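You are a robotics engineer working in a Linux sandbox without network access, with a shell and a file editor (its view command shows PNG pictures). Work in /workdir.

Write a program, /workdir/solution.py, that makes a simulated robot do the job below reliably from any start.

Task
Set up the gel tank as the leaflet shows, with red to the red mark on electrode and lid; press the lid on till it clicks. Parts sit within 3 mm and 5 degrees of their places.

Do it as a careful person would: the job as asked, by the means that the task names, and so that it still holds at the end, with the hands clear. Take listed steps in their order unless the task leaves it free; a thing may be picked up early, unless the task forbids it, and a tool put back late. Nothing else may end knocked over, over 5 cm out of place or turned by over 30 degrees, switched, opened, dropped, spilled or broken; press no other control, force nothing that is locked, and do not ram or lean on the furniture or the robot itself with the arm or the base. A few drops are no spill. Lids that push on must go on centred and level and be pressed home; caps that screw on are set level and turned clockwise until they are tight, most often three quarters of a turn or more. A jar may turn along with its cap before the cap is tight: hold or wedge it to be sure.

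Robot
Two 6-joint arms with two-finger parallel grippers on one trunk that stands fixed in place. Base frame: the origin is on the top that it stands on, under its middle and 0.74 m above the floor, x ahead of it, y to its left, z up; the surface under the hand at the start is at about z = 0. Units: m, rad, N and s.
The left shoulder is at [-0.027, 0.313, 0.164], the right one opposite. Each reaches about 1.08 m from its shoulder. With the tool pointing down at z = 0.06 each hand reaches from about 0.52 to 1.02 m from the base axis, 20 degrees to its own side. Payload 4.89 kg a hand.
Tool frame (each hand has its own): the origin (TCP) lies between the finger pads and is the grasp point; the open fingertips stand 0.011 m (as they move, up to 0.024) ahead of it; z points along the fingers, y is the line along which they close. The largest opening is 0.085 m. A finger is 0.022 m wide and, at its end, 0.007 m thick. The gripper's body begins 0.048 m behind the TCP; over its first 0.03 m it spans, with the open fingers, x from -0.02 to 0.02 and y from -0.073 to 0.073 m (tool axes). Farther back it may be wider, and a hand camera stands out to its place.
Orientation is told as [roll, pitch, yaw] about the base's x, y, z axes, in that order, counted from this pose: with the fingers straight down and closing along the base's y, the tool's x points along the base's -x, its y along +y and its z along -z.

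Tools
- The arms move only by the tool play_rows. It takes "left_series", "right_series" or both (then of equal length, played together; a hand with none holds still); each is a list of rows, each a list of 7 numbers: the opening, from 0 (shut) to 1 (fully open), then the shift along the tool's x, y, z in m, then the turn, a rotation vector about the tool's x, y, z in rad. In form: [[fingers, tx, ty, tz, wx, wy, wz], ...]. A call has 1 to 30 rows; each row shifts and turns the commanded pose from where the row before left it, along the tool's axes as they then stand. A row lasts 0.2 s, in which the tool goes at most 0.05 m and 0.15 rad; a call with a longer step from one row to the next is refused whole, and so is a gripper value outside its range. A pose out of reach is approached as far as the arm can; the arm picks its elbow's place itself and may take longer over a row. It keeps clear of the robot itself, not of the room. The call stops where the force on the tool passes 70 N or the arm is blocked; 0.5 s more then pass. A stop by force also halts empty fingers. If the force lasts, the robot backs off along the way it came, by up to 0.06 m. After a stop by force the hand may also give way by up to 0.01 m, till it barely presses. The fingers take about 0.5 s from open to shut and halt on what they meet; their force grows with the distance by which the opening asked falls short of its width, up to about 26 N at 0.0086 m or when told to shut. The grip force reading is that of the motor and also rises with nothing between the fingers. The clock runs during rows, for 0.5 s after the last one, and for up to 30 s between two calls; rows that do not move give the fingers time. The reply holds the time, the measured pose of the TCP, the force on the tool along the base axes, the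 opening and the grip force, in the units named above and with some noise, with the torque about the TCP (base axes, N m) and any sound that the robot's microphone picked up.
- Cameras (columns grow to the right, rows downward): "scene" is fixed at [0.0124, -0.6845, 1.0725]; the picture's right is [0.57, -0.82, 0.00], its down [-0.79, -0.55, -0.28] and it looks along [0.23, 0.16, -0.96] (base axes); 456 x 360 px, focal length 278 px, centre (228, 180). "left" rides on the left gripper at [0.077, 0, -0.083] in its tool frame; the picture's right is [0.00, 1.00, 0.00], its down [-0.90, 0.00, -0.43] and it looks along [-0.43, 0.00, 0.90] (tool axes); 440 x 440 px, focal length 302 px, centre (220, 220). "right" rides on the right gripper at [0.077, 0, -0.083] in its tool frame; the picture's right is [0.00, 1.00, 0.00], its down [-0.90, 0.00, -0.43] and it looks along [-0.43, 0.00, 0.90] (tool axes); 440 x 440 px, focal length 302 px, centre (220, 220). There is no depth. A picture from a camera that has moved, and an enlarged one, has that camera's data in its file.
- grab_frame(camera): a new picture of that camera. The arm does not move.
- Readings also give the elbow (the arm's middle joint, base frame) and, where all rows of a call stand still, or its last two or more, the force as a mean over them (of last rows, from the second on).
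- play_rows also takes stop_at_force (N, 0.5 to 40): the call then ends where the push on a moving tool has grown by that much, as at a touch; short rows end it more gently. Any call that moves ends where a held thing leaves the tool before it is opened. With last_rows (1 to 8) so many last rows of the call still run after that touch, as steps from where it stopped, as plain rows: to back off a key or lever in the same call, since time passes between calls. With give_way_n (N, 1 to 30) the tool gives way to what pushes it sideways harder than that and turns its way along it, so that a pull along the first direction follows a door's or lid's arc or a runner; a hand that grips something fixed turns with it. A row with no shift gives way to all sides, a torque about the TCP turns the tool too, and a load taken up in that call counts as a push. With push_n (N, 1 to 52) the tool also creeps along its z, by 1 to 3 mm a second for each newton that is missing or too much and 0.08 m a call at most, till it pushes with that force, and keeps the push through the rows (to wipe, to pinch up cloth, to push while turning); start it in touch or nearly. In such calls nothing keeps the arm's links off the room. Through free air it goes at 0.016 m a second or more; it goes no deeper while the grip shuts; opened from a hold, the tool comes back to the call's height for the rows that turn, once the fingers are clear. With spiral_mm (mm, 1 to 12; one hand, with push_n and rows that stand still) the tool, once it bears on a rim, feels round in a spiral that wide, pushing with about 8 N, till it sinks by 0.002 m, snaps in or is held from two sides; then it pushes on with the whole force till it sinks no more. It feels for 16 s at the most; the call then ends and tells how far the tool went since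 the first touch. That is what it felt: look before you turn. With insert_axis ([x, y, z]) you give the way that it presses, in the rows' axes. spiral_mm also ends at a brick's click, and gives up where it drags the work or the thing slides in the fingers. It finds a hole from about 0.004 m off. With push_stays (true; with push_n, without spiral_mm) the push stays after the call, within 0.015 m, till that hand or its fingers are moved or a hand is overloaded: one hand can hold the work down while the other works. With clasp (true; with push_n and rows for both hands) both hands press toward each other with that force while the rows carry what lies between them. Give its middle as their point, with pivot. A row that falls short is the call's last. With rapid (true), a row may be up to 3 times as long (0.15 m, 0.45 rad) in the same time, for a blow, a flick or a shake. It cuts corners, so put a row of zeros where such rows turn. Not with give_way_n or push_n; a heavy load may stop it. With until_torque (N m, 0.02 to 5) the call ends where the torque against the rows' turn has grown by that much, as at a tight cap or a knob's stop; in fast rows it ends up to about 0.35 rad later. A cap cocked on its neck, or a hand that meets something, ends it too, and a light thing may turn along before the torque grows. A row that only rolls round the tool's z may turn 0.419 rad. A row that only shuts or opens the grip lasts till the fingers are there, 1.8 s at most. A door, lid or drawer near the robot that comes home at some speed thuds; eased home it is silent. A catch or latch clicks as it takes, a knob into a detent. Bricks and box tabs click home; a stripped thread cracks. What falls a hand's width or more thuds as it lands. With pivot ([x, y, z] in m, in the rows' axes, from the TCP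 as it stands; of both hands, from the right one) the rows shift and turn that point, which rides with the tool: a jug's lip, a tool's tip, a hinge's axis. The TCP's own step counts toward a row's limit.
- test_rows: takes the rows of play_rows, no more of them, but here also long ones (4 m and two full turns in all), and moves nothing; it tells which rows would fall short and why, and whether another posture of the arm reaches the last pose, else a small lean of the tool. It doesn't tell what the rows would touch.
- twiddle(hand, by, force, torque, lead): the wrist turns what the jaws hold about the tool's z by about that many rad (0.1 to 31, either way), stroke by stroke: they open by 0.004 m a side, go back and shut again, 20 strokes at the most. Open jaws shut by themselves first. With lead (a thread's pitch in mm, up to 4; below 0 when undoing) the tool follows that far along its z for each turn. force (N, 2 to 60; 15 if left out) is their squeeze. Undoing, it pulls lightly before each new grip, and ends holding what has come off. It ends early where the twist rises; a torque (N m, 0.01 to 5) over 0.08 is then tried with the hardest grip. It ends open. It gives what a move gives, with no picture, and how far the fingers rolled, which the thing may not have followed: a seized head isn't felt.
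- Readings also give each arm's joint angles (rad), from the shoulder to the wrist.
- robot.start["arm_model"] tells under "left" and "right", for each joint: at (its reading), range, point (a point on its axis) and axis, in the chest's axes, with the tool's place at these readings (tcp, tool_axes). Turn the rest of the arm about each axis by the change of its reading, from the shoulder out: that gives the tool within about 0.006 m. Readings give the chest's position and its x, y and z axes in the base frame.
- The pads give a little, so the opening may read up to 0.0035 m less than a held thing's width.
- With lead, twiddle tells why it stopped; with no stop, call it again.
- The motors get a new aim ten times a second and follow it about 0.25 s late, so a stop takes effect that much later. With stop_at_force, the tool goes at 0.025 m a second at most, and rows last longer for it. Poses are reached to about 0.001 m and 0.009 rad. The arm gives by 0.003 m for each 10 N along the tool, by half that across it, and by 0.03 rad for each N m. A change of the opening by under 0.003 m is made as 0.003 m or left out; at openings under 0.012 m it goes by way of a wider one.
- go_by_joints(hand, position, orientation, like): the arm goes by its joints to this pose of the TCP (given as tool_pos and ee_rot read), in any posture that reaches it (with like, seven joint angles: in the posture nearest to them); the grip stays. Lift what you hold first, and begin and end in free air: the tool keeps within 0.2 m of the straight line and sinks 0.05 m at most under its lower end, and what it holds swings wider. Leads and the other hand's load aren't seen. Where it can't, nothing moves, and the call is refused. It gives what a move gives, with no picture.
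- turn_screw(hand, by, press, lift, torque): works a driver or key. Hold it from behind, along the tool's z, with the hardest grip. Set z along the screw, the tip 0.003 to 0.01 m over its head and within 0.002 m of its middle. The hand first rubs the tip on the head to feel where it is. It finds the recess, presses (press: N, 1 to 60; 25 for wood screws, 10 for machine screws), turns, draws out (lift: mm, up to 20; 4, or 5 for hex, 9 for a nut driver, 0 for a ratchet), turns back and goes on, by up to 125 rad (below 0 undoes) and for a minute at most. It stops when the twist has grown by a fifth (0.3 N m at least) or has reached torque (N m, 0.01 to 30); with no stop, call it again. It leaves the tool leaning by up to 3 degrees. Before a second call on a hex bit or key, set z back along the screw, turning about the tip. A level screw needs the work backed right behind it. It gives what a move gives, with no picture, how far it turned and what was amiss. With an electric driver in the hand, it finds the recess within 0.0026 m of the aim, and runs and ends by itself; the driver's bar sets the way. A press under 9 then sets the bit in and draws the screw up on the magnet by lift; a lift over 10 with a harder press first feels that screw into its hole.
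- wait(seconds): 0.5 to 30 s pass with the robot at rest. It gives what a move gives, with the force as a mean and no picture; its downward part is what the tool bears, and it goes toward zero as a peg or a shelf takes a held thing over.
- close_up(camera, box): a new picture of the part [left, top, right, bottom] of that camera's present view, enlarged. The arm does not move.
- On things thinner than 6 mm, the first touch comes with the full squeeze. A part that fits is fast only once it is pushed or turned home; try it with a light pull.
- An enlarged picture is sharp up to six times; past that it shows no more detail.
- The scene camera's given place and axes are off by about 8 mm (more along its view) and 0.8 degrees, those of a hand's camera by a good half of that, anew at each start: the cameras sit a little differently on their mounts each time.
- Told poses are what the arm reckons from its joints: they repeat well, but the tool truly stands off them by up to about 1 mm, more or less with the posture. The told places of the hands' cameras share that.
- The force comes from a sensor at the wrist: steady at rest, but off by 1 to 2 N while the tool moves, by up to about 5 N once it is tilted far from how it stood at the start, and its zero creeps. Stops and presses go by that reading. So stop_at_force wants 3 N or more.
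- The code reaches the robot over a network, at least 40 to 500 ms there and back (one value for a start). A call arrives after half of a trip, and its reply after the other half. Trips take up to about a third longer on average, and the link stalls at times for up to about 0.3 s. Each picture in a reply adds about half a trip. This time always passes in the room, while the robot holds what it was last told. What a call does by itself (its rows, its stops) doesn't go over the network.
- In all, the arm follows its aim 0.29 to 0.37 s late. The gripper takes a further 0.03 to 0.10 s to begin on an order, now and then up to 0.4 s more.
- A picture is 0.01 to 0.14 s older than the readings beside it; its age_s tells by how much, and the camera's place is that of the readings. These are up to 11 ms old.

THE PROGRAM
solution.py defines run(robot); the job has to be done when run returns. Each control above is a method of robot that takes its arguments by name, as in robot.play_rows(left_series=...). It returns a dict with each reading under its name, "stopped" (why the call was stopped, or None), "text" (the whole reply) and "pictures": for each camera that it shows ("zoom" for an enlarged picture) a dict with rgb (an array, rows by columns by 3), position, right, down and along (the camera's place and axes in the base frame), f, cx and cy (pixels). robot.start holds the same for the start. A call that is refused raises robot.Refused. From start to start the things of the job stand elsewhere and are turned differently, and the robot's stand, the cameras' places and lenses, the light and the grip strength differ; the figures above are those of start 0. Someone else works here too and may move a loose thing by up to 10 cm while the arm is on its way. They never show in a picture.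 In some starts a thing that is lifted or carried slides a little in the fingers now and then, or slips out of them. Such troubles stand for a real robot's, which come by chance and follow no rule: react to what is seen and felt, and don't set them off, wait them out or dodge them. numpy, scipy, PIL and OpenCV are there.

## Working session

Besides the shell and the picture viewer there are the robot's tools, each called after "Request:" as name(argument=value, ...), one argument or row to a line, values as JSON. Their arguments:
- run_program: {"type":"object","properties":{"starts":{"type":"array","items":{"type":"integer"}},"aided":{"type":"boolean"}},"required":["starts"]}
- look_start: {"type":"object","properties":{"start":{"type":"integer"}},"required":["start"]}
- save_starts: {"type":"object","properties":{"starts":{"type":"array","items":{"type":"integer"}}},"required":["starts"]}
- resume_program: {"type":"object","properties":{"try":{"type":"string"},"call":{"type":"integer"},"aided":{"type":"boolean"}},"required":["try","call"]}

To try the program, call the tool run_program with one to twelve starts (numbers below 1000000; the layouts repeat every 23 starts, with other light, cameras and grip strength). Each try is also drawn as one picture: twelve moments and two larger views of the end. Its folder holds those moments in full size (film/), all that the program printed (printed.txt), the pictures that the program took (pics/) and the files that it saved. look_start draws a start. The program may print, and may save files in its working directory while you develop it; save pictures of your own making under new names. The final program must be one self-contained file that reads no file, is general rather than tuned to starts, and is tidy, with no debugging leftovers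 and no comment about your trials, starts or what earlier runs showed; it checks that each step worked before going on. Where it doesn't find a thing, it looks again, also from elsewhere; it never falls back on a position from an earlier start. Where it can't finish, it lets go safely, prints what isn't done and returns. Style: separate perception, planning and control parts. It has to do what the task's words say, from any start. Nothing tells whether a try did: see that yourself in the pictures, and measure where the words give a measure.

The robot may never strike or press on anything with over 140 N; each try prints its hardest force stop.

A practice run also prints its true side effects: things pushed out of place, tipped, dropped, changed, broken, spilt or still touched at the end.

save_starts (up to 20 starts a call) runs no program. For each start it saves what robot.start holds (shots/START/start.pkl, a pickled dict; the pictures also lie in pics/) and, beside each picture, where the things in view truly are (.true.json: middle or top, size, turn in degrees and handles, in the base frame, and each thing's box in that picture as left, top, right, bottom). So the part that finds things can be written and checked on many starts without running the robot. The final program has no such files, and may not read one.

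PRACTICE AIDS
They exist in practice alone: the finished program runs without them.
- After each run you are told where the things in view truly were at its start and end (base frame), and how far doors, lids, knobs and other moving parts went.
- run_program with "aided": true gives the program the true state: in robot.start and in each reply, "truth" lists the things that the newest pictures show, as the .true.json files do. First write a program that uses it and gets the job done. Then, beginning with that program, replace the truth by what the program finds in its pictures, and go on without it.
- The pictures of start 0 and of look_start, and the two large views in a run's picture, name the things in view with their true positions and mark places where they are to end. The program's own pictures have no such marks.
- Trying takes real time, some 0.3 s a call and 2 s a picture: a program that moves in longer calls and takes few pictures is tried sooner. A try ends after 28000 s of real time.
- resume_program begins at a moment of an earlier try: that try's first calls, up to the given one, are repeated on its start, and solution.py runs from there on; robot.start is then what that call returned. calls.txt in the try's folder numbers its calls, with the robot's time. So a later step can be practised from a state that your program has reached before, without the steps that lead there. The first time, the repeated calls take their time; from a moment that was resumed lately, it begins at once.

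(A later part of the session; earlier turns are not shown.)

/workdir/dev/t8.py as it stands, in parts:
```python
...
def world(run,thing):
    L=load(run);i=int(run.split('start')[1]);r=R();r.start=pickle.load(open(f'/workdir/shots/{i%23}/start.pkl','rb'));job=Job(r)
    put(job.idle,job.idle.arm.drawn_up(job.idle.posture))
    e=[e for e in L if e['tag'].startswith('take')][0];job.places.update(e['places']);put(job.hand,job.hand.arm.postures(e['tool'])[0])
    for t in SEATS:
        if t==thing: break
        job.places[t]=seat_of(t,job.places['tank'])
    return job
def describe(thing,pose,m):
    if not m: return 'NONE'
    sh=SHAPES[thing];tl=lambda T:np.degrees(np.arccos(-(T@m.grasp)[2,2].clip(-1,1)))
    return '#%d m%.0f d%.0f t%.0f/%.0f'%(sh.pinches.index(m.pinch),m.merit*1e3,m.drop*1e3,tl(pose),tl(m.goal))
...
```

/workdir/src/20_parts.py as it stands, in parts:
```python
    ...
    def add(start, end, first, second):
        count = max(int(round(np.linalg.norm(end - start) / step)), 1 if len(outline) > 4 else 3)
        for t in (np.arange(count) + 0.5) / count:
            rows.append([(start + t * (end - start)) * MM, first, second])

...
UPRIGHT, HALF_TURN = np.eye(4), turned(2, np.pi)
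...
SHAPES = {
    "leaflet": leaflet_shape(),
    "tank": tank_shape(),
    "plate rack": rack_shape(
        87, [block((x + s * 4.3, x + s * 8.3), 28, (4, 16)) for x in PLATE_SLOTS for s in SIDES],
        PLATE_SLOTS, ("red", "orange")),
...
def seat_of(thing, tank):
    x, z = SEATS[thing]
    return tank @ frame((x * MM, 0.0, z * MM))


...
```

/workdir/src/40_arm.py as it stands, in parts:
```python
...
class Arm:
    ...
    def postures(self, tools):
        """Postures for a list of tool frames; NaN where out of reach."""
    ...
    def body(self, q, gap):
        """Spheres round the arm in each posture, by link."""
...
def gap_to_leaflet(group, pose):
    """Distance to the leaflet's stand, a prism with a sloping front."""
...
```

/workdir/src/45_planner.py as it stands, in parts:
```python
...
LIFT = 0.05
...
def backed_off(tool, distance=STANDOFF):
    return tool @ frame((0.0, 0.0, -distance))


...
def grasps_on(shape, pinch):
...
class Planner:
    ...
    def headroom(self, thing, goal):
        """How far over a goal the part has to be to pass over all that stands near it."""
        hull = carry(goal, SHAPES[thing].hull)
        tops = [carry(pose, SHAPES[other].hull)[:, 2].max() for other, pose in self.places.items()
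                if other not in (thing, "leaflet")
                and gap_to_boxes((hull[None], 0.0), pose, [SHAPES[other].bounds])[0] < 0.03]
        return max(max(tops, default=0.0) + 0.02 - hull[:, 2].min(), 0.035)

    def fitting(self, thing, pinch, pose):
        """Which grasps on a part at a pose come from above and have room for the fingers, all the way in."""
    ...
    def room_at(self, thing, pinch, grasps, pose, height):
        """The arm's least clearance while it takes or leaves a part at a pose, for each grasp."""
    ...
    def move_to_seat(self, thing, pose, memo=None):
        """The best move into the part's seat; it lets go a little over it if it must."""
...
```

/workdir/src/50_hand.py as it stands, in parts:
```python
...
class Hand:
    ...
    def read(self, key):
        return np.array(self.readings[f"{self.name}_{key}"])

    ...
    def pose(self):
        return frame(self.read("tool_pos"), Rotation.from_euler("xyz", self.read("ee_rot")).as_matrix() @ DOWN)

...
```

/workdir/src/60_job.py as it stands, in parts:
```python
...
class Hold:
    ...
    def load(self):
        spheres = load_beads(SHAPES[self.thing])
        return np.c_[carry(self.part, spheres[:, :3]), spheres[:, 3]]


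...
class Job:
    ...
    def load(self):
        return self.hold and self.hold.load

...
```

Request:
run_program(
  starts=[1008,2016,2043,2022,2004,2042,2049,2055,2030,2002,2014,2047],
  aided=true,
)

```text
start 1008: the program ran to its end; ended at 518 s after 250 calls; force stops 0; side effects: none; picture: runs/028_start1008/film.png
truly, at the start (base frame, m): gel tank middle [0.591, 0.222, 0.024], turned 150.0 degrees; gel carrier middle [0.435, 0.112, 0.018], turned 146.0 degrees; black electrode plate middle [0.238, 0.153, 0.038], turned 45.0 degrees; red electrode plate middle [0.268, 0.183, 0.038], turned 45.0 degrees; casting gate middle [0.298, 0.213, 0.025], turned 45.0 degrees; casting gate middle [0.327, 0.242, 0.025], turned 45.0 degrees; green well comb middle [0.786, 0.546, 0.028], turned 45.0 degrees; yellow well comb middle [0.727, 0.486, 0.028], turned 45.0 degrees; purple well comb middle [0.757, 0.516, 0.028], turned 45.0 degrees; safety lid middle [0.643, 0.607, 0.032], turned -124.0 degrees; gel tank leaflet middle [0.359, 0.592, 0.133], turned 45.0 degrees
truly, at the end (base frame, m): gel tank middle [0.591, 0.222, 0.024], turned 150.0 degrees; gel carrier middle [0.591, 0.221, 0.044], turned 150.0 degrees; black electrode plate middle [0.676, 0.173, 0.048], turned 150.0 degrees; red electrode plate middle [0.506, 0.27, 0.048], turned 150.0 degrees; casting gate middle [0.541, 0.25, 0.047], turned -31.0 degrees; casting gate middle [0.64, 0.193, 0.047], turned -30.0 degrees; green well comb middle [0.615, 0.207, 0.054], turned -30.0 degrees; yellow well comb middle [0.591, 0.22, 0.054], turned -30.0 degrees; purple well comb middle [0.567, 0.235, 0.054], turned 150.0 degrees; safety lid middle [0.591, 0.222, 0.072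], turned 150.0 degrees
Looking again: the purple comb slipped out of the fingers.
The gel tank is set up and its lid has clicked.

start 2016: the program ran to its end; ended at 427 s after 226 calls; force stops 0; side effects: none; picture: runs/028_start2016/film.png
truly, at the start (base frame, m): gel tank middle [0.299, -0.539, 0.024], turned -125.0 degrees; gel carrier middle [0.183, -0.259, 0.018], turned -76.0 degrees; black electrode plate middle [0.34, -0.177, 0.038], turned -90.0 degrees; red electrode plate middle [0.34, -0.219, 0.038], turned -90.0 degrees; casting gate middle [0.34, -0.261, 0.025], turned -90.0 degrees; casting gate middle [0.34, -0.303, 0.025], turned -90.0 degrees; green well comb middle [0.23, -0.842, 0.028], turned -90.0 degrees; yellow well comb middle [0.23, -0.758, 0.028], turned -90.0 degrees; purple well comb middle [0.23, -0.8, 0.028], turned -90.0 degrees; safety lid middle [0.492, -0.87, 0.032], turned -114.0 degrees; scrap dish middle [0.29, 0.1, 0.013], turned -90.0 degrees; crusted electrode middle [0.42, 0.2, 0.023], turned -90.0 degrees
truly, at the end (base frame, m): gel tank middle [0.298, -0.539, 0.024], turned -125.0 degrees; gel carrier middle [0.298, -0.539, 0.044], turned -126.0 degrees; black electrode plate middle [0.354, -0.459, 0.048], turned -125.0 degrees; red electrode plate middle [0.241, -0.619, 0.048], turned -125.0 degrees; casting gate middle [0.331, -0.493, 0.047], turned -125.0 degrees; casting gate middle [0.264, -0.585, 0.047], turned -125.0 degrees; green well comb middle [0.314, -0.516, 0.054], turned -125.0 degrees; yellow well comb middle [0.298, -0.539, 0.054], turned -125.0 degrees; purple well comb middle [0.281, -0.562, 0.054], turned -126.0 degrees; safety lid middle [0.298, -0.539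, 0.072], turned -125.0 degrees; gel tank leaflet middle [0.539, -0.506, 0.133], turned -86.0 degrees
The gel tank is set up and its lid has clicked.

start 2043: the program ran to its end; ended at 459 s after 215 calls; force stops 0; side effects: none; picture: runs/028_start2043/film.png
truly, at the start (base frame, m): gel tank middle [0.591, 0.222, 0.024], turned 150.0 degrees; gel carrier middle [0.435, 0.113, 0.018], turned 146.0 degrees; black electrode plate middle [0.238, 0.153, 0.038], turned 45.0 degrees; red electrode plate middle [0.268, 0.183, 0.038], turned 45.0 degrees; casting gate middle [0.298, 0.213, 0.025], turned 45.0 degrees; casting gate middle [0.327, 0.243, 0.025], turned 45.0 degrees; green well comb middle [0.786, 0.546, 0.028], turned 45.0 degrees; yellow well comb middle [0.727, 0.486, 0.028], turned 45.0 degrees; purple well comb middle [0.757, 0.516, 0.028], turned 45.0 degrees; safety lid middle [0.643, 0.607, 0.032], turned -124.0 degrees; gel tank leaflet middle [0.359, 0.592, 0.133], turned 45.0 degrees
truly, at the end (base frame, m): gel tank middle [0.59, 0.221, 0.024], turned 151.0 degrees; gel carrier middle [0.591, 0.22, 0.044], turned 151.0 degrees; black electrode plate middle [0.676, 0.172, 0.048], turned 150.0 degrees; red electrode plate middle [0.505, 0.268, 0.048], turned 150.0 degrees; casting gate middle [0.641, 0.193, 0.047], turned -29.0 degrees; casting gate middle [0.541, 0.249, 0.047], turned -29.0 degrees; green well comb middle [0.615, 0.206, 0.054], turned -30.0 degrees; yellow well comb middle [0.591, 0.22, 0.054], turned -30.0 degrees; purple well comb middle [0.567, 0.234, 0.054], turned -29.0 degrees; safety lid middle [0.59, 0.221, 0.072], turned 151.0 degrees
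The gel tank is set up and its lid has clicked.

start 2022: the program ran to its end; ended at 662 s after 382 calls; force stops 0; side effects: none; picture: runs/028_start2022/film.png
truly, at the start (base frame, m): gel tank middle [0.51, 0.264, 0.024], turned 138.0 degrees; gel carrier middle [0.374, 0.114, 0.018], turned 44.0 degrees; black electrode plate middle [0.238, 0.153, 0.038], turned 45.0 degrees; red electrode plate middle [0.268, 0.183, 0.038], turned 45.0 degrees; casting gate middle [0.298, 0.213, 0.025], turned 45.0 degrees; casting gate middle [0.327, 0.243, 0.025], turned 45.0 degrees; green well comb middle [0.786, 0.546, 0.028], turned 45.0 degrees; yellow well comb middle [0.727, 0.486, 0.028], turned 45.0 degrees; purple well comb middle [0.757, 0.516, 0.028], turned 45.0 degrees; safety lid middle [0.594, 0.541, 0.032], turned 55.0 degrees; gel tank leaflet middle [0.353, 0.579, 0.133], turned 46.0 degrees
truly, at the end (base frame, m): gel tank middle [0.51, 0.264, 0.024], turned 138.0 degrees; gel carrier middle [0.511, 0.264, 0.044], turned 138.0 degrees; black electrode plate middle [0.583, 0.198, 0.048], turned 138.0 degrees; red electrode plate middle [0.438, 0.33, 0.048], turned 137.0 degrees; casting gate middle [0.553, 0.226, 0.047], turned 138.0 degrees; casting gate middle [0.468, 0.303, 0.047], turned -43.0 degrees; green well comb middle [0.532, 0.245, 0.054], turned -42.0 degrees; yellow well comb middle [0.511, 0.264, 0.054], turned -43.0 degrees; purple well comb middle [0.491, 0.283, 0.054], turned -42.0 degrees; safety lid middle [0.51, 0.264, 0.072], turned 138.0 degrees; gel tank leaflet middle [0.353, 0.579, 0.133], turned 46.0 degrees
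Looking again: the black electrode slipped out of the fingers.
Looking again: the black electrode does not go into its seat.
Looking again: the carrier slipped out of the fingers.
The gel tank is set up and its lid has clicked.

start 2004: the program ran to its end; ended at 491 s after 232 calls; force stops 0; side effects: none; picture: runs/028_start2004/film.png
truly, at the start (base frame, m): gel tank middle [0.614, 0.258, 0.024], turned 75.0 degrees; gel carrier middle [0.308, 0.047, 0.018], turned -8.0 degrees; black electrode plate middle [0.238, 0.153, 0.038], turned 45.0 degrees; red electrode plate middle [0.268, 0.183, 0.038], turned 45.0 degrees; casting gate middle [0.298, 0.213, 0.025], turned 45.0 degrees; casting gate middle [0.327, 0.243, 0.025], turned 45.0 degrees; green well comb middle [0.786, 0.546, 0.028], turned 45.0 degrees; yellow well comb middle [0.727, 0.486, 0.028], turned 45.0 degrees; purple well comb middle [0.757, 0.516, 0.028], turned 45.0 degrees; safety lid middle [0.61, 0.537, 0.032], turned -129.0 degrees; gel tank leaflet middle [0.364, 0.547, 0.133], turned 50.0 degrees
truly, at the end (base frame, m): gel tank middle [0.614, 0.258, 0.024], turned 75.0 degrees; gel carrier middle [0.615, 0.257, 0.044], turned 75.0 degrees; black electrode plate middle [0.589, 0.163, 0.048], turned 75.0 degrees; red electrode plate middle [0.64, 0.352, 0.048], turned 75.0 degrees; casting gate middle [0.629, 0.313, 0.047], turned 75.0 degrees; casting gate middle [0.599, 0.203, 0.047], turned 75.0 degrees; green well comb middle [0.608, 0.23, 0.054], turned 75.0 degrees; yellow well comb middle [0.615, 0.257, 0.054], turned 75.0 degrees; purple well comb middle [0.622, 0.284, 0.054], turned 75.0 degrees; safety lid middle [0.614, 0.258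, 0.072], turned 75.0 degrees; gel tank leaflet middle [0.364, 0.547, 0.133], turned 50.0 degrees
The gel tank is set up and its lid has clicked.

start 2042: the program ran to its end; ended at 440 s after 242 calls; force stops 0; side effects: none; picture: runs/028_start2042/film.png
truly, at the start (base frame, m): gel tank middle [0.819, 0.374, 0.024], turned 3.0 degrees; gel carrier middle [0.457, 0.219, 0.018], turned -142.0 degrees; black electrode plate middle [0.38, 0.295, 0.038], turned 45.0 degrees; red electrode plate middle [0.409, 0.325, 0.038], turned 45.0 degrees; casting gate middle [0.439, 0.354, 0.025], turned 45.0 degrees; casting gate middle [0.469, 0.384, 0.025], turned 45.0 degrees; green well comb middle [0.928, 0.687, 0.028], turned 45.0 degrees; yellow well comb middle [0.868, 0.628, 0.028], turned 45.0 degrees; purple well comb middle [0.898, 0.658, 0.028], turned 45.0 degrees; safety lid middle [0.778, 0.74, 0.032], turned -142.0 degrees; gel tank leaflet middle [0.455, 0.692, 0.133], turned 39.0 degrees
truly, at the end (base frame, m): gel tank middle [0.819, 0.373, 0.024], turned 3.0 degrees; gel carrier middle [0.819, 0.373, 0.044], turned -177.0 degrees; black electrode plate middle [0.721, 0.368, 0.048], turned 3.0 degrees; red electrode plate middle [0.916, 0.378, 0.048], turned 3.0 degrees; casting gate middle [0.876, 0.376, 0.047], turned 3.0 degrees; casting gate middle [0.762, 0.371, 0.047], turned 3.0 degrees; green well comb middle [0.79, 0.372, 0.054], turned 3.0 degrees; yellow well comb middle [0.818, 0.373, 0.054], turned 3.0 degrees; purple well comb middle [0.847, 0.374, 0.054], turned 3.0 degrees; safety lid middle [0.819, 0.373, 0.072], turned 3.0 degrees
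Looking again: the first gate slipped out of the fingers.
The gel tank is set up and its lid has clicked.

start 2049: the program ran to its end; ended at 438 s after 215 calls; force stops 0; side effects: none; picture: runs/028_start2049/film.png
truly, at the start (base frame, m): gel tank middle [0.237, -0.574, 0.024], turned 89.0 degrees; gel carrier middle [0.383, -0.399, 0.018], turned -130.0 degrees; black electrode plate middle [0.34, -0.177, 0.038], turned -90.0 degrees; red electrode plate middle [0.34, -0.219, 0.038], turned -90.0 degrees; casting gate middle [0.34, -0.261, 0.025], turned -90.0 degrees; casting gate middle [0.34, -0.303, 0.025], turned -90.0 degrees; green well comb middle [0.23, -0.842, 0.028], turned -90.0 degrees; yellow well comb middle [0.23, -0.758, 0.028], turned -90.0 degrees; purple well comb middle [0.23, -0.8, 0.028], turned -90.0 degrees; safety lid middle [0.393, -0.789, 0.032], turned 92.0 degrees; crusted electrode middle [0.42, 0.2, 0.023], turned -90.0 degrees; scrap dish middle [0.29, 0.1, 0.013], turned -90.0 degrees; clamp nut middle [0.27, 0.312, 0.12], turned -90.0 degrees
truly, at the end (base frame, m): gel tank middle [0.237, -0.574, 0.024], turned 89.0 degrees; gel carrier middle [0.236, -0.574, 0.044], turned -91.0 degrees; black electrode plate middle [0.235, -0.672, 0.048], turned -90.0 degrees; red electrode plate middle [0.238, -0.476, 0.048], turned -90.0 degrees; casting gate middle [0.236, -0.63, 0.047], turned -91.0 degrees; casting gate middle [0.238, -0.516, 0.047], turned -91.0 degrees; green well comb middle [0.236, -0.603, 0.054], turned -91.0 degrees; yellow well comb middle [0.236, -0.574, 0.054], turned -91.0 degrees; purple well comb middle [0.237, -0.546, 0.054], turned -91.0 degrees; safety lid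 middle [0.237, -0.574, 0.072], turned 89.0 degrees; gel tank leaflet middle [0.574, -0.457, 0.133], turned -93.0 degrees; clamp nut middle [0.27, 0.312, 0.12], turned -90.0 degrees; reference electrode middle [0.27, 0.344, 0.076], turned -90.0 degrees; clamp bar middle [0.27, 0.4, 0.105], turned -90.0 degrees; electrode cover middle [0.27, 0.4, 0.1], turned -90.0 degrees
The gel tank is set up and its lid has clicked.

start 2055: the program ran to its end; ended at 399 s after 218 calls; force stops 0; side effects: none; picture: runs/028_start2055/film.png
truly, at the start (base frame, m): gel tank middle [0.607, 0.321, 0.024], turned -20.0 degrees; gel carrier middle [0.427, 0.149, 0.018], turned 172.0 degrees; black electrode plate middle [0.238, 0.153, 0.038], turned 45.0 degrees; red electrode plate middle [0.268, 0.183, 0.038], turned 45.0 degrees; casting gate middle [0.298, 0.213, 0.025], turned 45.0 degrees; casting gate middle [0.327, 0.243, 0.025], turned 45.0 degrees; green well comb middle [0.786, 0.546, 0.028], turned 45.0 degrees; yellow well comb middle [0.727, 0.486, 0.028], turned 45.0 degrees; purple well comb middle [0.757, 0.516, 0.028], turned 45.0 degrees; safety lid middle [0.679, 0.609, 0.032], turned -135.0 degrees; gel tank leaflet middle [0.373, 0.635, 0.133], turned 44.0 degrees
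truly, at the end (base frame, m): gel tank middle [0.607, 0.321, 0.024], turned -20.0 degrees; gel carrier middle [0.607, 0.321, 0.044], turned 160.0 degrees; black electrode plate middle [0.515, 0.354, 0.048], turned 160.0 degrees; red electrode plate middle [0.7, 0.288, 0.048], turned -20.0 degrees; casting gate middle [0.661, 0.302, 0.047], turned -20.0 degrees; casting gate middle [0.553, 0.34, 0.047], turned -19.0 degrees; green well comb middle [0.581, 0.33, 0.054], turned -20.0 degrees; yellow well comb middle [0.607, 0.321, 0.054], turned -20.0 degrees; purple well comb middle [0.633, 0.312, 0.054], turned -20.0 degrees; safety lid middle [0.607, 0.321, 0.072], turned -20.0 degrees; gel tank leaflet middle [0.373, 0.635, 0.133], turned 44.0 degrees
The gel tank is set up and its lid has clicked.

start 2030: the program ran to its end; ended at 531 s after 253 calls; force stops 0; side effects: none; picture: runs/028_start2030/film.png
truly, at the start (base frame, m): gel tank middle [0.279, -0.504, 0.024], turned 18.0 degrees; gel carrier middle [0.215, -0.283, 0.018], turned -161.0 degrees; black electrode plate middle [0.34, -0.177, 0.038], turned -90.0 degrees; red electrode plate middle [0.34, -0.219, 0.038], turned -90.0 degrees; casting gate middle [0.34, -0.261, 0.025], turned -90.0 degrees; casting gate middle [0.34, -0.303, 0.025], turned -90.0 degrees; green well comb middle [0.23, -0.842, 0.028], turned -90.0 degrees; yellow well comb middle [0.23, -0.758, 0.028], turned -90.0 degrees; purple well comb middle [0.23, -0.8, 0.028], turned -90.0 degrees; safety lid middle [0.393, -0.869, 0.032], turned 136.0 degrees; scrap dish middle [0.29, 0.1, 0.013], turned -90.0 degrees; crusted electrode middle [0.42, 0.2, 0.023], turned -90.0 degrees
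truly, at the end (base frame, m): gel tank middle [0.279, -0.504, 0.024], turned 18.0 degrees; gel carrier middle [0.279, -0.504, 0.044], turned -162.0 degrees; black electrode plate middle [0.186, -0.535, 0.048], turned 19.0 degrees; red electrode plate middle [0.373, -0.474, 0.048], turned -162.0 degrees; casting gate middle [0.333, -0.486, 0.047], turned -162.0 degrees; casting gate middle [0.225, -0.523, 0.047], turned -162.0 degrees; green well comb middle [0.252, -0.513, 0.054], turned -162.0 degrees; yellow well comb middle [0.279, -0.505, 0.054], turned -162.0 degrees; purple well comb middle [0.306, -0.496, 0.054], turned 18.0 degrees; safety lid middle [0.279, -0.504, 0.072], turned 18.0 degrees; gel tank leaflet middle [0.56, -0.436, 0.133], turned -84.0 degrees
Looking again: the carrier slipped out of the fingers.
Looking again: the first gate slipped out of the fingers.
The gel tank is set up and its lid has clicked.

start 2002: the program ran to its end; ended at 454 s after 232 calls; force stops 0; side effects: none; picture: runs/028_start2002/film.png
truly, at the start (base frame, m): gel tank middle [0.63, 0.283, 0.024], turned 133.0 degrees; gel carrier middle [0.503, 0.197, 0.018], turned 163.0 degrees; black electrode plate middle [0.238, 0.153, 0.038], turned 45.0 degrees; red electrode plate middle [0.268, 0.183, 0.038], turned 45.0 degrees; casting gate middle [0.298, 0.213, 0.025], turned 45.0 degrees; casting gate middle [0.327, 0.242, 0.025], turned 45.0 degrees; green well comb middle [0.786, 0.546, 0.028], turned 45.0 degrees; yellow well comb middle [0.727, 0.486, 0.028], turned 45.0 degrees; purple well comb middle [0.757, 0.516, 0.028], turned 45.0 degrees; safety lid middle [0.653, 0.698, 0.032], turned 1.0 degrees; gel tank leaflet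 middle [0.359, 0.51, 0.133], turned 41.0 degrees
truly, at the end (base frame, m): gel tank middle [0.63, 0.282, 0.024], turned 133.0 degrees; gel carrier middle [0.63, 0.282, 0.044], turned 133.0 degrees; black electrode plate middle [0.696, 0.21, 0.048], turned 133.0 degrees; red electrode plate middle [0.563, 0.354, 0.048], turned 133.0 degrees; casting gate middle [0.669, 0.24, 0.047], turned 133.0 degrees; casting gate middle [0.59, 0.324, 0.047], turned 133.0 degrees; green well comb middle [0.648, 0.261, 0.054], turned -47.0 degrees; yellow well comb middle [0.629, 0.282, 0.054], turned -47.0 degrees; purple well comb middle [0.611, 0.302, 0.054], turned -47.0 degrees; safety lid middle [0.63, 0.282, 0.072], turned 133.0 degrees; gel tank leaflet middle [0.356, 0.492, 0.133], turned 35.0 degrees
The gel tank is set up and its lid has clicked.

start 2014: the program ran to its end; ended at 437 s after 235 calls; force stops 0; side effects: none; picture: runs/028_start2014/film.png
truly, at the start (base frame, m): gel tank middle [0.252, -0.55, 0.024], turned 100.0 degrees; gel carrier middle [0.118, -0.254, 0.018], turned -179.0 degrees; black electrode plate middle [0.34, -0.177, 0.038], turned -90.0 degrees; red electrode plate middle [0.34, -0.219, 0.038], turned -90.0 degrees; casting gate middle [0.34, -0.261, 0.025], turned -90.0 degrees; casting gate middle [0.34, -0.303, 0.025], turned -90.0 degrees; green well comb middle [0.23, -0.842, 0.028], turned -90.0 degrees; yellow well comb middle [0.23, -0.758, 0.028], turned -90.0 degrees; purple well comb middle [0.23, -0.8, 0.028], turned -90.0 degrees; safety lid middle [0.375, -0.795, 0.032], turned 90.0 degrees; gel tank leaflet middle [0.582, -0.598, 0.133], turned -95.0 degrees; scrap dish middle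 [0.29, 0.1, 0.013], turned -90.0 degrees; crusted electrode middle [0.42, 0.2, 0.023], turned -90.0 degrees
truly, at the end (base frame, m): gel tank middle [0.251, -0.55, 0.024], turned 99.0 degrees; gel carrier middle [0.25, -0.55, 0.044], turned 99.0 degrees; black electrode plate middle [0.267, -0.647, 0.048], turned 100.0 degrees; red electrode plate middle [0.234, -0.454, 0.048], turned -81.0 degrees; casting gate middle [0.241, -0.494, 0.047], turned -81.0 degrees; casting gate middle [0.26, -0.607, 0.047], turned -81.0 degrees; green well comb middle [0.254, -0.578, 0.054], turned -81.0 degrees; yellow well comb middle [0.25, -0.551, 0.054], turned -81.0 degrees; purple well comb middle [0.245, -0.523, 0.054], turned -81.0 degrees; safety lid middle [0.251, -0.55, 0.072], turned 99.0 degrees; gel tank leaflet middle [0.582, -0.598, 0.133], turned -95.0 degrees
The gel tank is set up and its lid has clicked.

start 2047: the program ran to its end; ended at 552 s after 314 calls; force stops 0; side effects: none; picture: runs/028_start2047/film.png
truly, at the start (base frame, m): gel tank middle [0.154, -0.638, 0.024], turned 169.0 degrees; gel carrier middle [0.22, -0.376, 0.018], turned 5.0 degrees; black electrode plate middle [0.29, -0.177, 0.038], turned -90.0 degrees; red electrode plate middle [0.29, -0.219, 0.038], turned -90.0 degrees; casting gate middle [0.29, -0.261, 0.025], turned -90.0 degrees; casting gate middle [0.29, -0.303, 0.025], turned -90.0 degrees; green well comb middle [0.18, -0.842, 0.028], turned -90.0 degrees; yellow well comb middle [0.18, -0.758, 0.028], turned -90.0 degrees; purple well comb middle [0.18, -0.8, 0.028], turned -90.0 degrees; safety lid middle [0.402, -0.85, 0.032], turned 16.0 degrees; gel tank leaflet middle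 [0.529, -0.491, 0.133], turned -88.0 degrees; crusted electrode middle [0.37, 0.2, 0.023], turned -90.0 degrees; scrap dish middle [0.24, 0.1, 0.013], turned -90.0 degrees
truly, at the end (base frame, m): gel tank middle [0.154, -0.639, 0.024], turned 169.0 degrees; gel carrier middle [0.154, -0.638, 0.044], turned -11.0 degrees; black electrode plate middle [0.249, -0.658, 0.048], turned 169.0 degrees; red electrode plate middle [0.057, -0.62, 0.048], turned -11.0 degrees; casting gate middle [0.21, -0.65, 0.047], turned 169.0 degrees; casting gate middle [0.098, -0.627, 0.047], turned 169.0 degrees; green well comb middle [0.182, -0.643, 0.054], turned -11.0 degrees; yellow well comb middle [0.154, -0.638, 0.054], turned -11.0 degrees; purple well comb middle [0.127, -0.632, 0.054], turned -11.0 degrees; safety lid middle [0.154, -0.639, 0.072], turned 169.0 degrees; clamp nut middle [0.22, 0.312, 0.12], turned -90.0 degrees; gel tank leaflet middle [0.529, -0.491, 0.133], turned -88.0 degrees; clamp bar middle [0.22, 0.4, 0.105], turned -90.0 degrees; electrode cover middle [0.22, 0.4, 0.1], turned -90.0 degrees
Looking again: the carrier slipped out of the fingers.
Looking again: the yellow comb slipped out of the fingers.
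The gel tank is set up and its lid has clicked.
```

```bash
cd /workdir && grep -E "leaflet|shift|direct|STOP|NO TRAVEL" runs/028_start2002/trace.txt | cut -c1-170; python3 - <<'E'
import pickle,numpy as np
L=pickle.load(open('/workdir/runs/028_start2002/log.pkl','rb'))
last=None
for i,e in enumerate(L):
    t=[x for x in e['truth'] if 'leaflet' in x['name']]
    if t:
        v=(tuple(t[0]['centre']),t[0]['yaw'])
        if v!=last: print(i,e['tag'],e['clock'],e['call'],v,e['hold'] and e['hold'][0])
        last=v;li=i
print(li,len(L))
E
```

```text
  20.2  accept leaflet 0.76/167 at [419.9 435.4   0.1] 
  20.2  > check_from_above leaflet #9
  27.4   accept leaflet 0.81/259 at [420.1 435.2   0.1] err [-1.9 -1.7 -0.4] yaw 40.8/41.0 tilt 0.0/0
  48.4  accept leaflet 0.66/297 moved 1.4mm 0.4deg err [-3.  -1.  -0.4] yaw 41.1/41.0 tilt 0.1/0
  74.6 > shift red electrode #31
  74.6   = direct True pinch 0 merit 0.069 drop 0.0 tilt 0/0 tip [ 0.  0. 37.]
  99.3   in hand red electrode 0.69/96 shift [-0.2 -0.5  0.6] [-0.1  0.1 -0. ] err [1.3 0.7 0.4] yaw 132.5/133.0 tilt 0.3/1
 104.0      #46 play_rows STOP stopped in row 25 (left hand): the force on the tool changed by as much as was asked; the commanded pose now l  F [0.2 0.8 1. ] gap 0.008
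 114.5  pic 17 shift
 114.5 > shift black electrode #50
 114.5   = direct True pinch 0 merit 0.070 drop 0.0 tilt 0/0 tip [ 0.  0. 37.]
 136.5   in hand black electrode 0.70/84 shift [-0.6 -0.1 -4.1] [-0.6  0.  -0. ] err [1.2 0.2 1.1] yaw 133.0/133.0 tilt 0.7/1
 141.4      #65 play_rows STOP stopped in row 23 (left hand): the force on the tool changed by as much as was asked; the commanded pose now l  F [ 0.2 -0.8  1. ] gap 0.00
 151.5  pic 21 shift
 151.5 > shift carrier #69
 151.5   = direct True pinch 0 merit 0.068 drop 0.0 tilt 0/0 tip [-0.  0. 24.]
 172.6   in hand carrier 0.82/314 shift [ 0.3 -0.7  0.9] [ 0.1 -0.3  0.1] err [0.8 0.6 1.1] yaw 132.8/133.0 tilt 0.3/0
 176.8      #83 play_rows STOP stopped in row 21 (left hand): the force on the tool changed by as much as was asked; the commanded pose now l  F [-0.4  1.1  0.7] gap 0.05
 186.4  pic 24 shift
 186.4 > shift first gate #87
 186.4   = direct True pinch 0 merit 0.068 drop 0.0 tilt 8/8 tip [ 0.   0.3 18.5]
 206.7   in hand first gate 0.89/30 shift [-0.4 -1.5  1.1] [-0.5 -0.   0.1] err [1.8 1.1 0.7] yaw 132.6/133.0 tilt 0.5/0
 211.3      #102 play_rows STOP stopped in row 27 (left hand): the force on the tool changed by as much as was asked; the commanded pose now l  F [0.4 0.  1.1] gap 0.006
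 222.3  pic 28 shift
 222.3 > shift second gate #106
 222.3   = direct True pinch 0 merit 0.069 drop 0.0 tilt 0/0 tip [  0. -10.  24.]
 244.7   in hand second gate 0.92/40 shift [-0.1 -0.8 -1.1] [-3.7 -0.   0.1] err [1.1 0.8 0.6] yaw 133.3/133.0 tilt 3.4/3
 255.6   in hand second gate 0.94/40 shift [-0.4 -0.1  0.3] [ 0.1 -0.   0. ] err [1.3 0.9 0.7] yaw 133.3/133.0 tilt 0.3/0
 260.2      #129 play_rows STOP stopped in row 27 (left hand): the force on the tool changed by as much as was asked; the commanded pose now l  F [-1.6  0.4  0.4] gap 0.0
 271.6  pic 36 shift
 271.6 > shift purple comb #133
 271.6   = direct True pinch 0 merit 0.054 drop 0.0 tilt 0/0 tip [ 0.  -0.  21.5]
 292.8   in hand purple comb 0.76/46 shift [0.2 1.  1.6] [-1.  -0.1  0. ] err [0.9 0.1 0.7] yaw -46.9/-47.0 tilt 1.1/0
 297.4      #148 play_rows STOP stopped in row 26 (left hand): the force on the tool changed by as much as was asked; the commanded pose now l  F [-0.9  0.2 -0.9] gap 0.0
 308.2  pic 40 shift
 308.2 > shift yellow comb #152
 308.2   = direct True pinch 0 merit 0.058 drop 0.0 tilt 0/0 tip [ 0. -0. 32.]
 329.3   in hand yellow comb 0.89/52 shift [0.4 1.8 0.9] [-0.1  0.   0. ] err [1.8 0.6 0.6] yaw -47.3/-47.0 tilt 0.4/0
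 334.0      #167 play_rows STOP stopped in row 21 (left hand): the force on the tool changed by as much as was asked; the commanded pose now l  F [-0.7 -0.8  0.7] gap 0.0
 342.2   in hand yellow comb 0.86/56 shift [ 0.  -0.3 -0.7] [ 0.2 -0.   0. ] err [ 1.5  0.2 -0.5] yaw -46.9/-47.0 tilt 0.1/1
 346.8      #175 play_rows STOP stopped in row 29 (left hand): the force on the tool changed by as much as was asked; the commanded pose now l  F [-0.7  0.   1.4] gap 0.0
 358.1  pic 46 shift
 358.1 > shift green comb #179
 358.1   = direct True pinch 0 merit 0.046 drop 0.0 tilt 0/0 tip [ 0. -0. 29.]
 379.1   in hand green comb 0.86/52 shift [0.2 1.1 0.9] [0.3 0.  0. ] err [ 1.2 -0.  -0.5] yaw -46.8/-47.0 tilt 0.5/0
 383.7      #194 play_rows STOP stopped in row 30 (left hand): the force on the tool changed by as much as was asked; the commanded pose now l  F [-1.   0.   0.9] gap 0.0
 395.1  pic 50 shift
 400.9 > shift lid #202
 400.9   = direct True pinch 0 merit 0.039 drop 0.0 tilt 0/0 tip [ 0.  0. 49.]
 422.4   in hand lid 0.81/83 shift [-0.1 -1.3  0.1] [ 0.2 -0.2 -0. ] err [0.5 1.2 0.7] yaw 132.7/133.0 tilt 0.2/1
 426.6      #216 play_rows STOP stopped in row 27 (left hand): the force on the tool changed by as much as was asked; the commanded pose now l  F [-1.   0.4  1.1] gap 0.0
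0 roam<look_out<survey 9.9 5 ((0.359, 0.51, 0.133), 41.0) None
53 take<shift<<module> 406.7 204 ((0.362, 0.514, 0.133), 41.0) None
54 hover<over_tank<insert 422.4 212 ((0.356, 0.492, 0.133), 35.0) lid
57 58
```

View /workdir/runs/028_start2002/film.png

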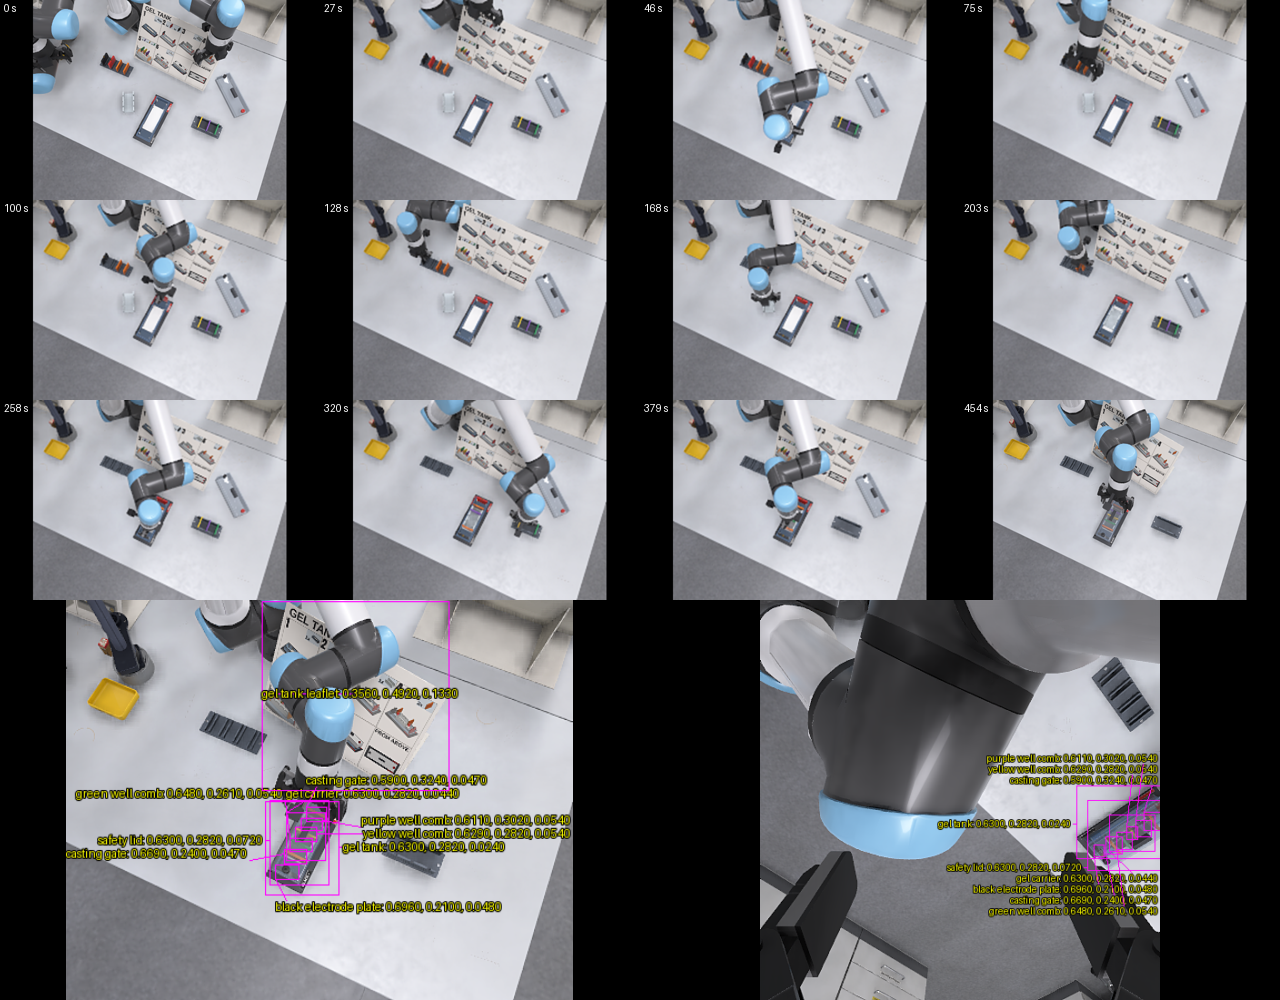

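```bash
cd /workdir && export OMP_NUM_THREADS=1 OPENBLAS_NUM_THREADS=1 && sed -n 1,40p dev/t8.py | cut -c1-220; cat dev/t23.py | cut -c1-220
```

```text
# offline: planner on parts that lie on the bench, in scenes logged by real runs
UPTO=60;exec(open('/workdir/dev/env.py').read())
class R: pass
def put(h,q):
    h.readings=dict(h.readings);h.readings[h.name+'_joint angles']=np.insert(q,2,0);h.aim=h.arm.tools(q)[0]
def world(run,thing):
    L=load(run);i=int(run.split('start')[1]);r=R();r.start=pickle.load(open(f'/workdir/shots/{i%23}/start.pkl','rb'));job=Job(r)
    put(job.idle,job.idle.arm.drawn_up(job.idle.posture))
    e=[e for e in L if e['tag'].startswith('take')][0];job.places.update(e['places']);put(job.hand,job.hand.arm.postures(e['tool'])[0])
    for t in SEATS:
        if t==thing: break
        job.places[t]=seat_of(t,job.places['tank'])
    return job
def describe(thing,pose,m):
    if not m: return 'NONE'
    sh=SHAPES[thing];tl=lambda T:np.degrees(np.arccos(-(T@m.grasp)[2,2].clip(-1,1)))
    return '#%d m%.0f d%.0f t%.0f/%.0f'%(sh.pinches.index(m.pinch),m.merit*1e3,m.drop*1e3,tl(pose),tl(m.goal))
if __name__=='__main__':
  rs=np.random.default_rng(int(sys.argv[3]) if len(sys.argv)>3 else 0)
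  for run in eval(sys.argv[1]):
    for thing in eval(sys.argv[2]):
        job=world(run,thing);pl=job.planner;P=job.places;sh=SHAPES[thing];out=[]
        home=P[thing];a,b=P[thing][:3,3],P['tank'][:3,3]
        for k in range(3):
            t0=time.time();c=pl.stopovers(thing,a+(b-a)*rs.uniform(0,1),lambda p:np.ones(len(p),bool));c=[p for p in c if abs(p[2,2])<.5];pose=c[rs.integers(8)];P[thing]=pose
            m=pl.move_to_seat(thing,pose);s=describe(thing,pose,m)
            if not m:
                m=pl.move_to_stopover(thing,pose,home,lambda p:np.linalg.norm(p[:,:2]-pose[:2,3],axis=1)<.3);s='VIA '+describe(thing,pose,m)
                if m: s+=' -> '+describe(thing,m.goal,pl.move_to_seat(thing,m.goal))
            out.append(s+' (%.0fs)'%(time.time()-t0))
        print(run,thing,' | '.join(out),flush=True)
exec(open('/workdir/dev/t8.py').read().split("if __name__")[0])
runs={}
for d in sorted(glob.glob('/workdir/runs/01[3-7]_start*/log.pkl')):
    n=d.split('/')[-2];runs[int(n.split('start')[1])%23]=n
for k in sorted(runs)[int(sys.argv[1])::2]:
    out=[]
    for thing in SEATS:
        job=world(runs[k],thing);pl=job.planner;P=job.places
        out.append(describe(thing,P[thing],pl.move_to_seat(thing,P[thing])).replace(' d0',''))
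    print(k,' | '.join(out),flush=True)
```

```bash
cd /workdir && export OMP_NUM_THREADS=1 OPENBLAS_NUM_THREADS=1 && cat > dev/t51.py <<'E'
exec(open('/workdir/dev/t8.py').read().split("if __name__")[0])
run=sys.argv[1];thing=sys.argv[2]
job=world(run,thing);pl=job.planner;P=job.places;arm=pl.arm;pose=P[thing];sh=SHAPES[thing]
print(describe(thing,pose,pl.move_to_seat(thing,pose)))
def inner(tools):
    q=arm.postures(tools);b=arm.body(q,.04)
    return q,gap_to_leaflet(b['shoulder'],P['leaflet']),gap_to_leaflet(b['upper'],P['leaflet'])
for pi,pinch in enumerate(sh.pinches):
    G=grasps_on(sh,pinch);seat=seat_of(thing,P['tank']);f1=pl.fitting(thing,pinch,pose);f2=pl.fitting(thing,pinch,seat)
    seen=set()
    for i in np.argsort(-G.firmness):
        if not f1[i]: continue
        key=tuple(G.frames[i][:3,2].round(2))
        if key in seen: continue
        seen.add(key)
        g=np.array([G.frames[i],G.frames[i]@HALF_TURN])
        q,s,u=inner(pose@g);_,s2,u2=inner(backed_off(pose@g))
        print(pi,'dir',(pose@g[0])[:3,2],'firm %.2f'%G.firmness[i],'seat ok',f2[i],'q0 %.2f q1 %.2f'%tuple(q[0,:2]),'shoulder %.0f upper %.0f | back %.0f %.0f'%(s[0]*1e3,u[0]*1e3,s2[0]*1e3,u2[0]*1e3),'room pick',pl.room_at(thing,pinch,g,pose,LIFT)*1e3,'seat',pl.room_at(thing,pinch,g,seat,pl.headroom(thing,seat))*1e3)
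E
python3 dev/t51.py 028_start2002 lid
```

```text
#0 m39 d0 t0/0
0 dir [ 0. -0. -1.] firm 0.88 seat ok True q0 -0.65 q1 0.51 shoulder -3 upper 1 | back -3 5 room pick [5.79 5.79] seat [42.68 42.68]
0 dir [ 0.13  0.   -0.99] firm 0.88 seat ok True q0 -0.68 q1 0.49 shoulder -6 upper -0 | back -7 4 room pick [-12.56 -12.56] seat [43.9 43.9]
0 dir [-0.13 -0.   -0.99] firm 0.88 seat ok True q0 -0.61 q1 0.58 shoulder 2 upper 1 | back 2 4 room pick [5.88 5.88] seat [39.78 39.78]
0 dir [ 0.26  0.   -0.97] firm 0.85 seat ok True q0 -0.71 q1 0.46 shoulder -10 upper -2 | back -12 2 room pick [-29.49 -29.49] seat [45.23 45.23]
0 dir [-0.26 -0.   -0.97] firm 0.85 seat ok True q0 -0.59 q1 0.64 shoulder 5 upper 1 | back 6 3 room pick [5.83 5.83] seat [37.46 37.46]
0 dir [ 0.38  0.01 -0.92] firm 0.82 seat ok True q0 -0.75 q1 0.44 shoulder -16 upper -6 | back -19 -3 room pick [-48.15 -48.15] seat [46.84 46.84]
0 dir [-0.38 -0.01 -0.92] firm 0.82 seat ok True q0 -0.56 q1 0.72 shoulder 8 upper -0 | back 10 1 room pick [5.58 5.58] seat [34.1 34.1]
0 dir [-0.79 -0.01 -0.61] firm 0.78 seat ok True q0 -0.51 q1 1.06 shoulder 16 upper -10 | back 18 -16 room pick [ -0.97 -13.21] seat [-53.61 -53.61]
0 dir [ 0.79  0.01 -0.61] firm 0.78 seat ok True q0 -0.87 q1 0.60 shoulder -33 upper -27 | back -42 -30 room pick [-74.02 -74.02] seat [ 8.15 44.17]
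0 dir [-0.61 -0.01 -0.79] firm 0.78 seat ok True q0 -0.54 q1 0.85 shoulder 12 upper -4 | back 14 -4 room pick [4.8 4.8] seat [22.54 22.54]
0 dir [ 0.61  0.01 -0.79] firm 0.78 seat ok True q0 -0.81 q1 0.49 shoulder -23 upper -15 | back -30 -14 room pick [-62.52 -62.52] seat [37.87 48.4 ]
0 dir [-0.71 -0.01 -0.71] firm 0.77 seat ok True q0 -0.51 q1 1.02 shoulder 16 upper -8 | back 18 -12 room pick [3.16 3.16] seat [-28.96 -28.96]
0 dir [ 0.71  0.01 -0.71] firm 0.77 seat ok True q0 -0.85 q1 0.52 shoulder -30 upper -21 | back -38 -22 room pick [-76.52 -76.52] seat [26.46 49.47]
0 dir [-0.87 -0.01 -0.5 ] firm 0.77 seat ok True q0 -0.48 q1 nan shoulder 19 upper nan | back 20 nan room pick [-1000. -1000.] seat [-71.87 -71.87]
0 dir [ 0.87  0.01 -0.5 ] firm 0.77 seat ok True q0 -0.95 q1 0.67 shoulder -44 upper -39 | back -56 -45 room pick [-55.51 -55.51] seat [22.36 29.36]
0 dir [-0.5  -0.01 -0.87] firm 0.77 seat ok True q0 -0.55 q1 0.78 shoulder 10 upper -1 | back 12 -1 room pick [5.3 5.3] seat [31.86 31.86]
0 dir [ 0.5   0.01 -0.87] firm 0.77 seat ok True q0 -0.78 q1 0.45 shoulder -19 upper -10 | back -24 -7 room pick [-50.85 -50.85] seat [47.62 47.62]
1 dir [ 0. -0. -1.] firm 0.71 seat ok True q0 -0.64 q1 0.53 shoulder -2 upper 1 | back -2 4 room pick [5.75 5.75] seat [42.14 42.14]
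1 dir [-0.    0.13 -0.99] firm 0.69 seat ok True q0 -0.60 q1 0.52 shoulder 4 upper 7 | back 5 12 room pick [-3.64 -3.64] seat [40.17 40.17]
1 dir [ 0.   -0.13 -0.99] firm 0.69 seat ok True q0 -0.69 q1 0.55 shoulder -7 upper -5 | back -8 -3 room pick [4.54 4.54] seat [43.91 43.91]
1 dir [-0.    0.26 -0.97] firm 0.67 seat ok True q0 -0.56 q1 0.52 shoulder 9 upper 12 | back 12 19 room pick [-20.43 -20.43] seat [38.35 38.35]
1 dir [ 0.   -0.26 -0.97] firm 0.67 seat ok True q0 -0.72 q1 0.58 shoulder -12 upper -11 | back -14 -11 room pick [3.33 3.33] seat [45.75 45.75]
1 dir [ 0.01 -0.79 -0.61] firm 0.64 seat ok True q0 -0.86 q1 0.85 shoulder -31 upper -35 | back -36 -39 room pick [-2.23 -2.23] seat [54.04 54.04]
1 dir [-0.01  0.38 -0.92] firm 0.64 seat ok True q0 -0.52 q1 0.52 shoulder 14 upper 17 | back 18 25 room pick [-30.74 -30.74] seat [36.91 36.91]
1 dir [ 0.01 -0.38 -0.92] firm 0.64 seat ok True q0 -0.75 q1 0.62 shoulder -16 upper -16 | back -19 -17 room pick [2.15 2.15] seat [47.34 47.34]
1 dir [-0.01  0.79 -0.61] firm 0.64 seat ok True q0 -0.35 q1 0.68 shoulder 26 upper 26 | back 29 38 room pick [-16.98 -16.98] seat [24.18 24.18]
1 dir [-0.01  0.71 -0.71] firm 0.64 seat ok True q0 -0.39 q1 0.62 shoulder 24 upper 25 | back 27 37 room pick [-16.29 -16.29] seat [31.44 31.44]
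1 dir [ 0.01 -0.71 -0.71] firm 0.64 seat ok True q0 -0.84 q1 0.78 shoulder -28 upper -31 | back -33 -34 room pick [-1.23 -1.23] seat [52.59 52.59]
1 dir [ 0.01 -0.5  -0.87] firm 0.63 seat ok True q0 -0.79 q1 0.66 shoulder -21 upper -22 | back -24 -24 room pick [0.8 0.8] seat [49.19 49.19]
1 dir [-0.01  0.5  -0.87] firm 0.63 seat ok True q0 -0.47 q1 0.54 shoulder 20 upper 21 | back 22 30 room pick [-24.89 -24.89] seat [35.45 35.45]
1 dir [-0.01  0.61 -0.79] firm 0.63 seat ok True q0 -0.43 q1 0.57 shoulder 22 upper 24 | back 24 34 room pick [-19.03 -19.03] seat [34.18 34.18]
1 dir [ 0.01 -0.61 -0.79] firm 0.63 seat ok True q0 -0.82 q1 0.72 shoulder -25 upper -27 | back -29 -30 room pick [-0.33 -0.33] seat [50.96 50.96]
1 dir [-0.01  0.87 -0.5 ] firm 0.61 seat ok True q0 -0.32 q1 0.75 shoulder 27 upper 25 | back 31 38 room pick [-20.13 -20.13] seat [17.05 17.05]
1 dir [ 0.01 -0.87 -0.5 ] firm 0.61 seat ok True q0 -0.88 q1 0.93 shoulder -33 upper -39 | back -38 -45 room pick [-3.35 -3.35] seat [54.14 54.14]
```

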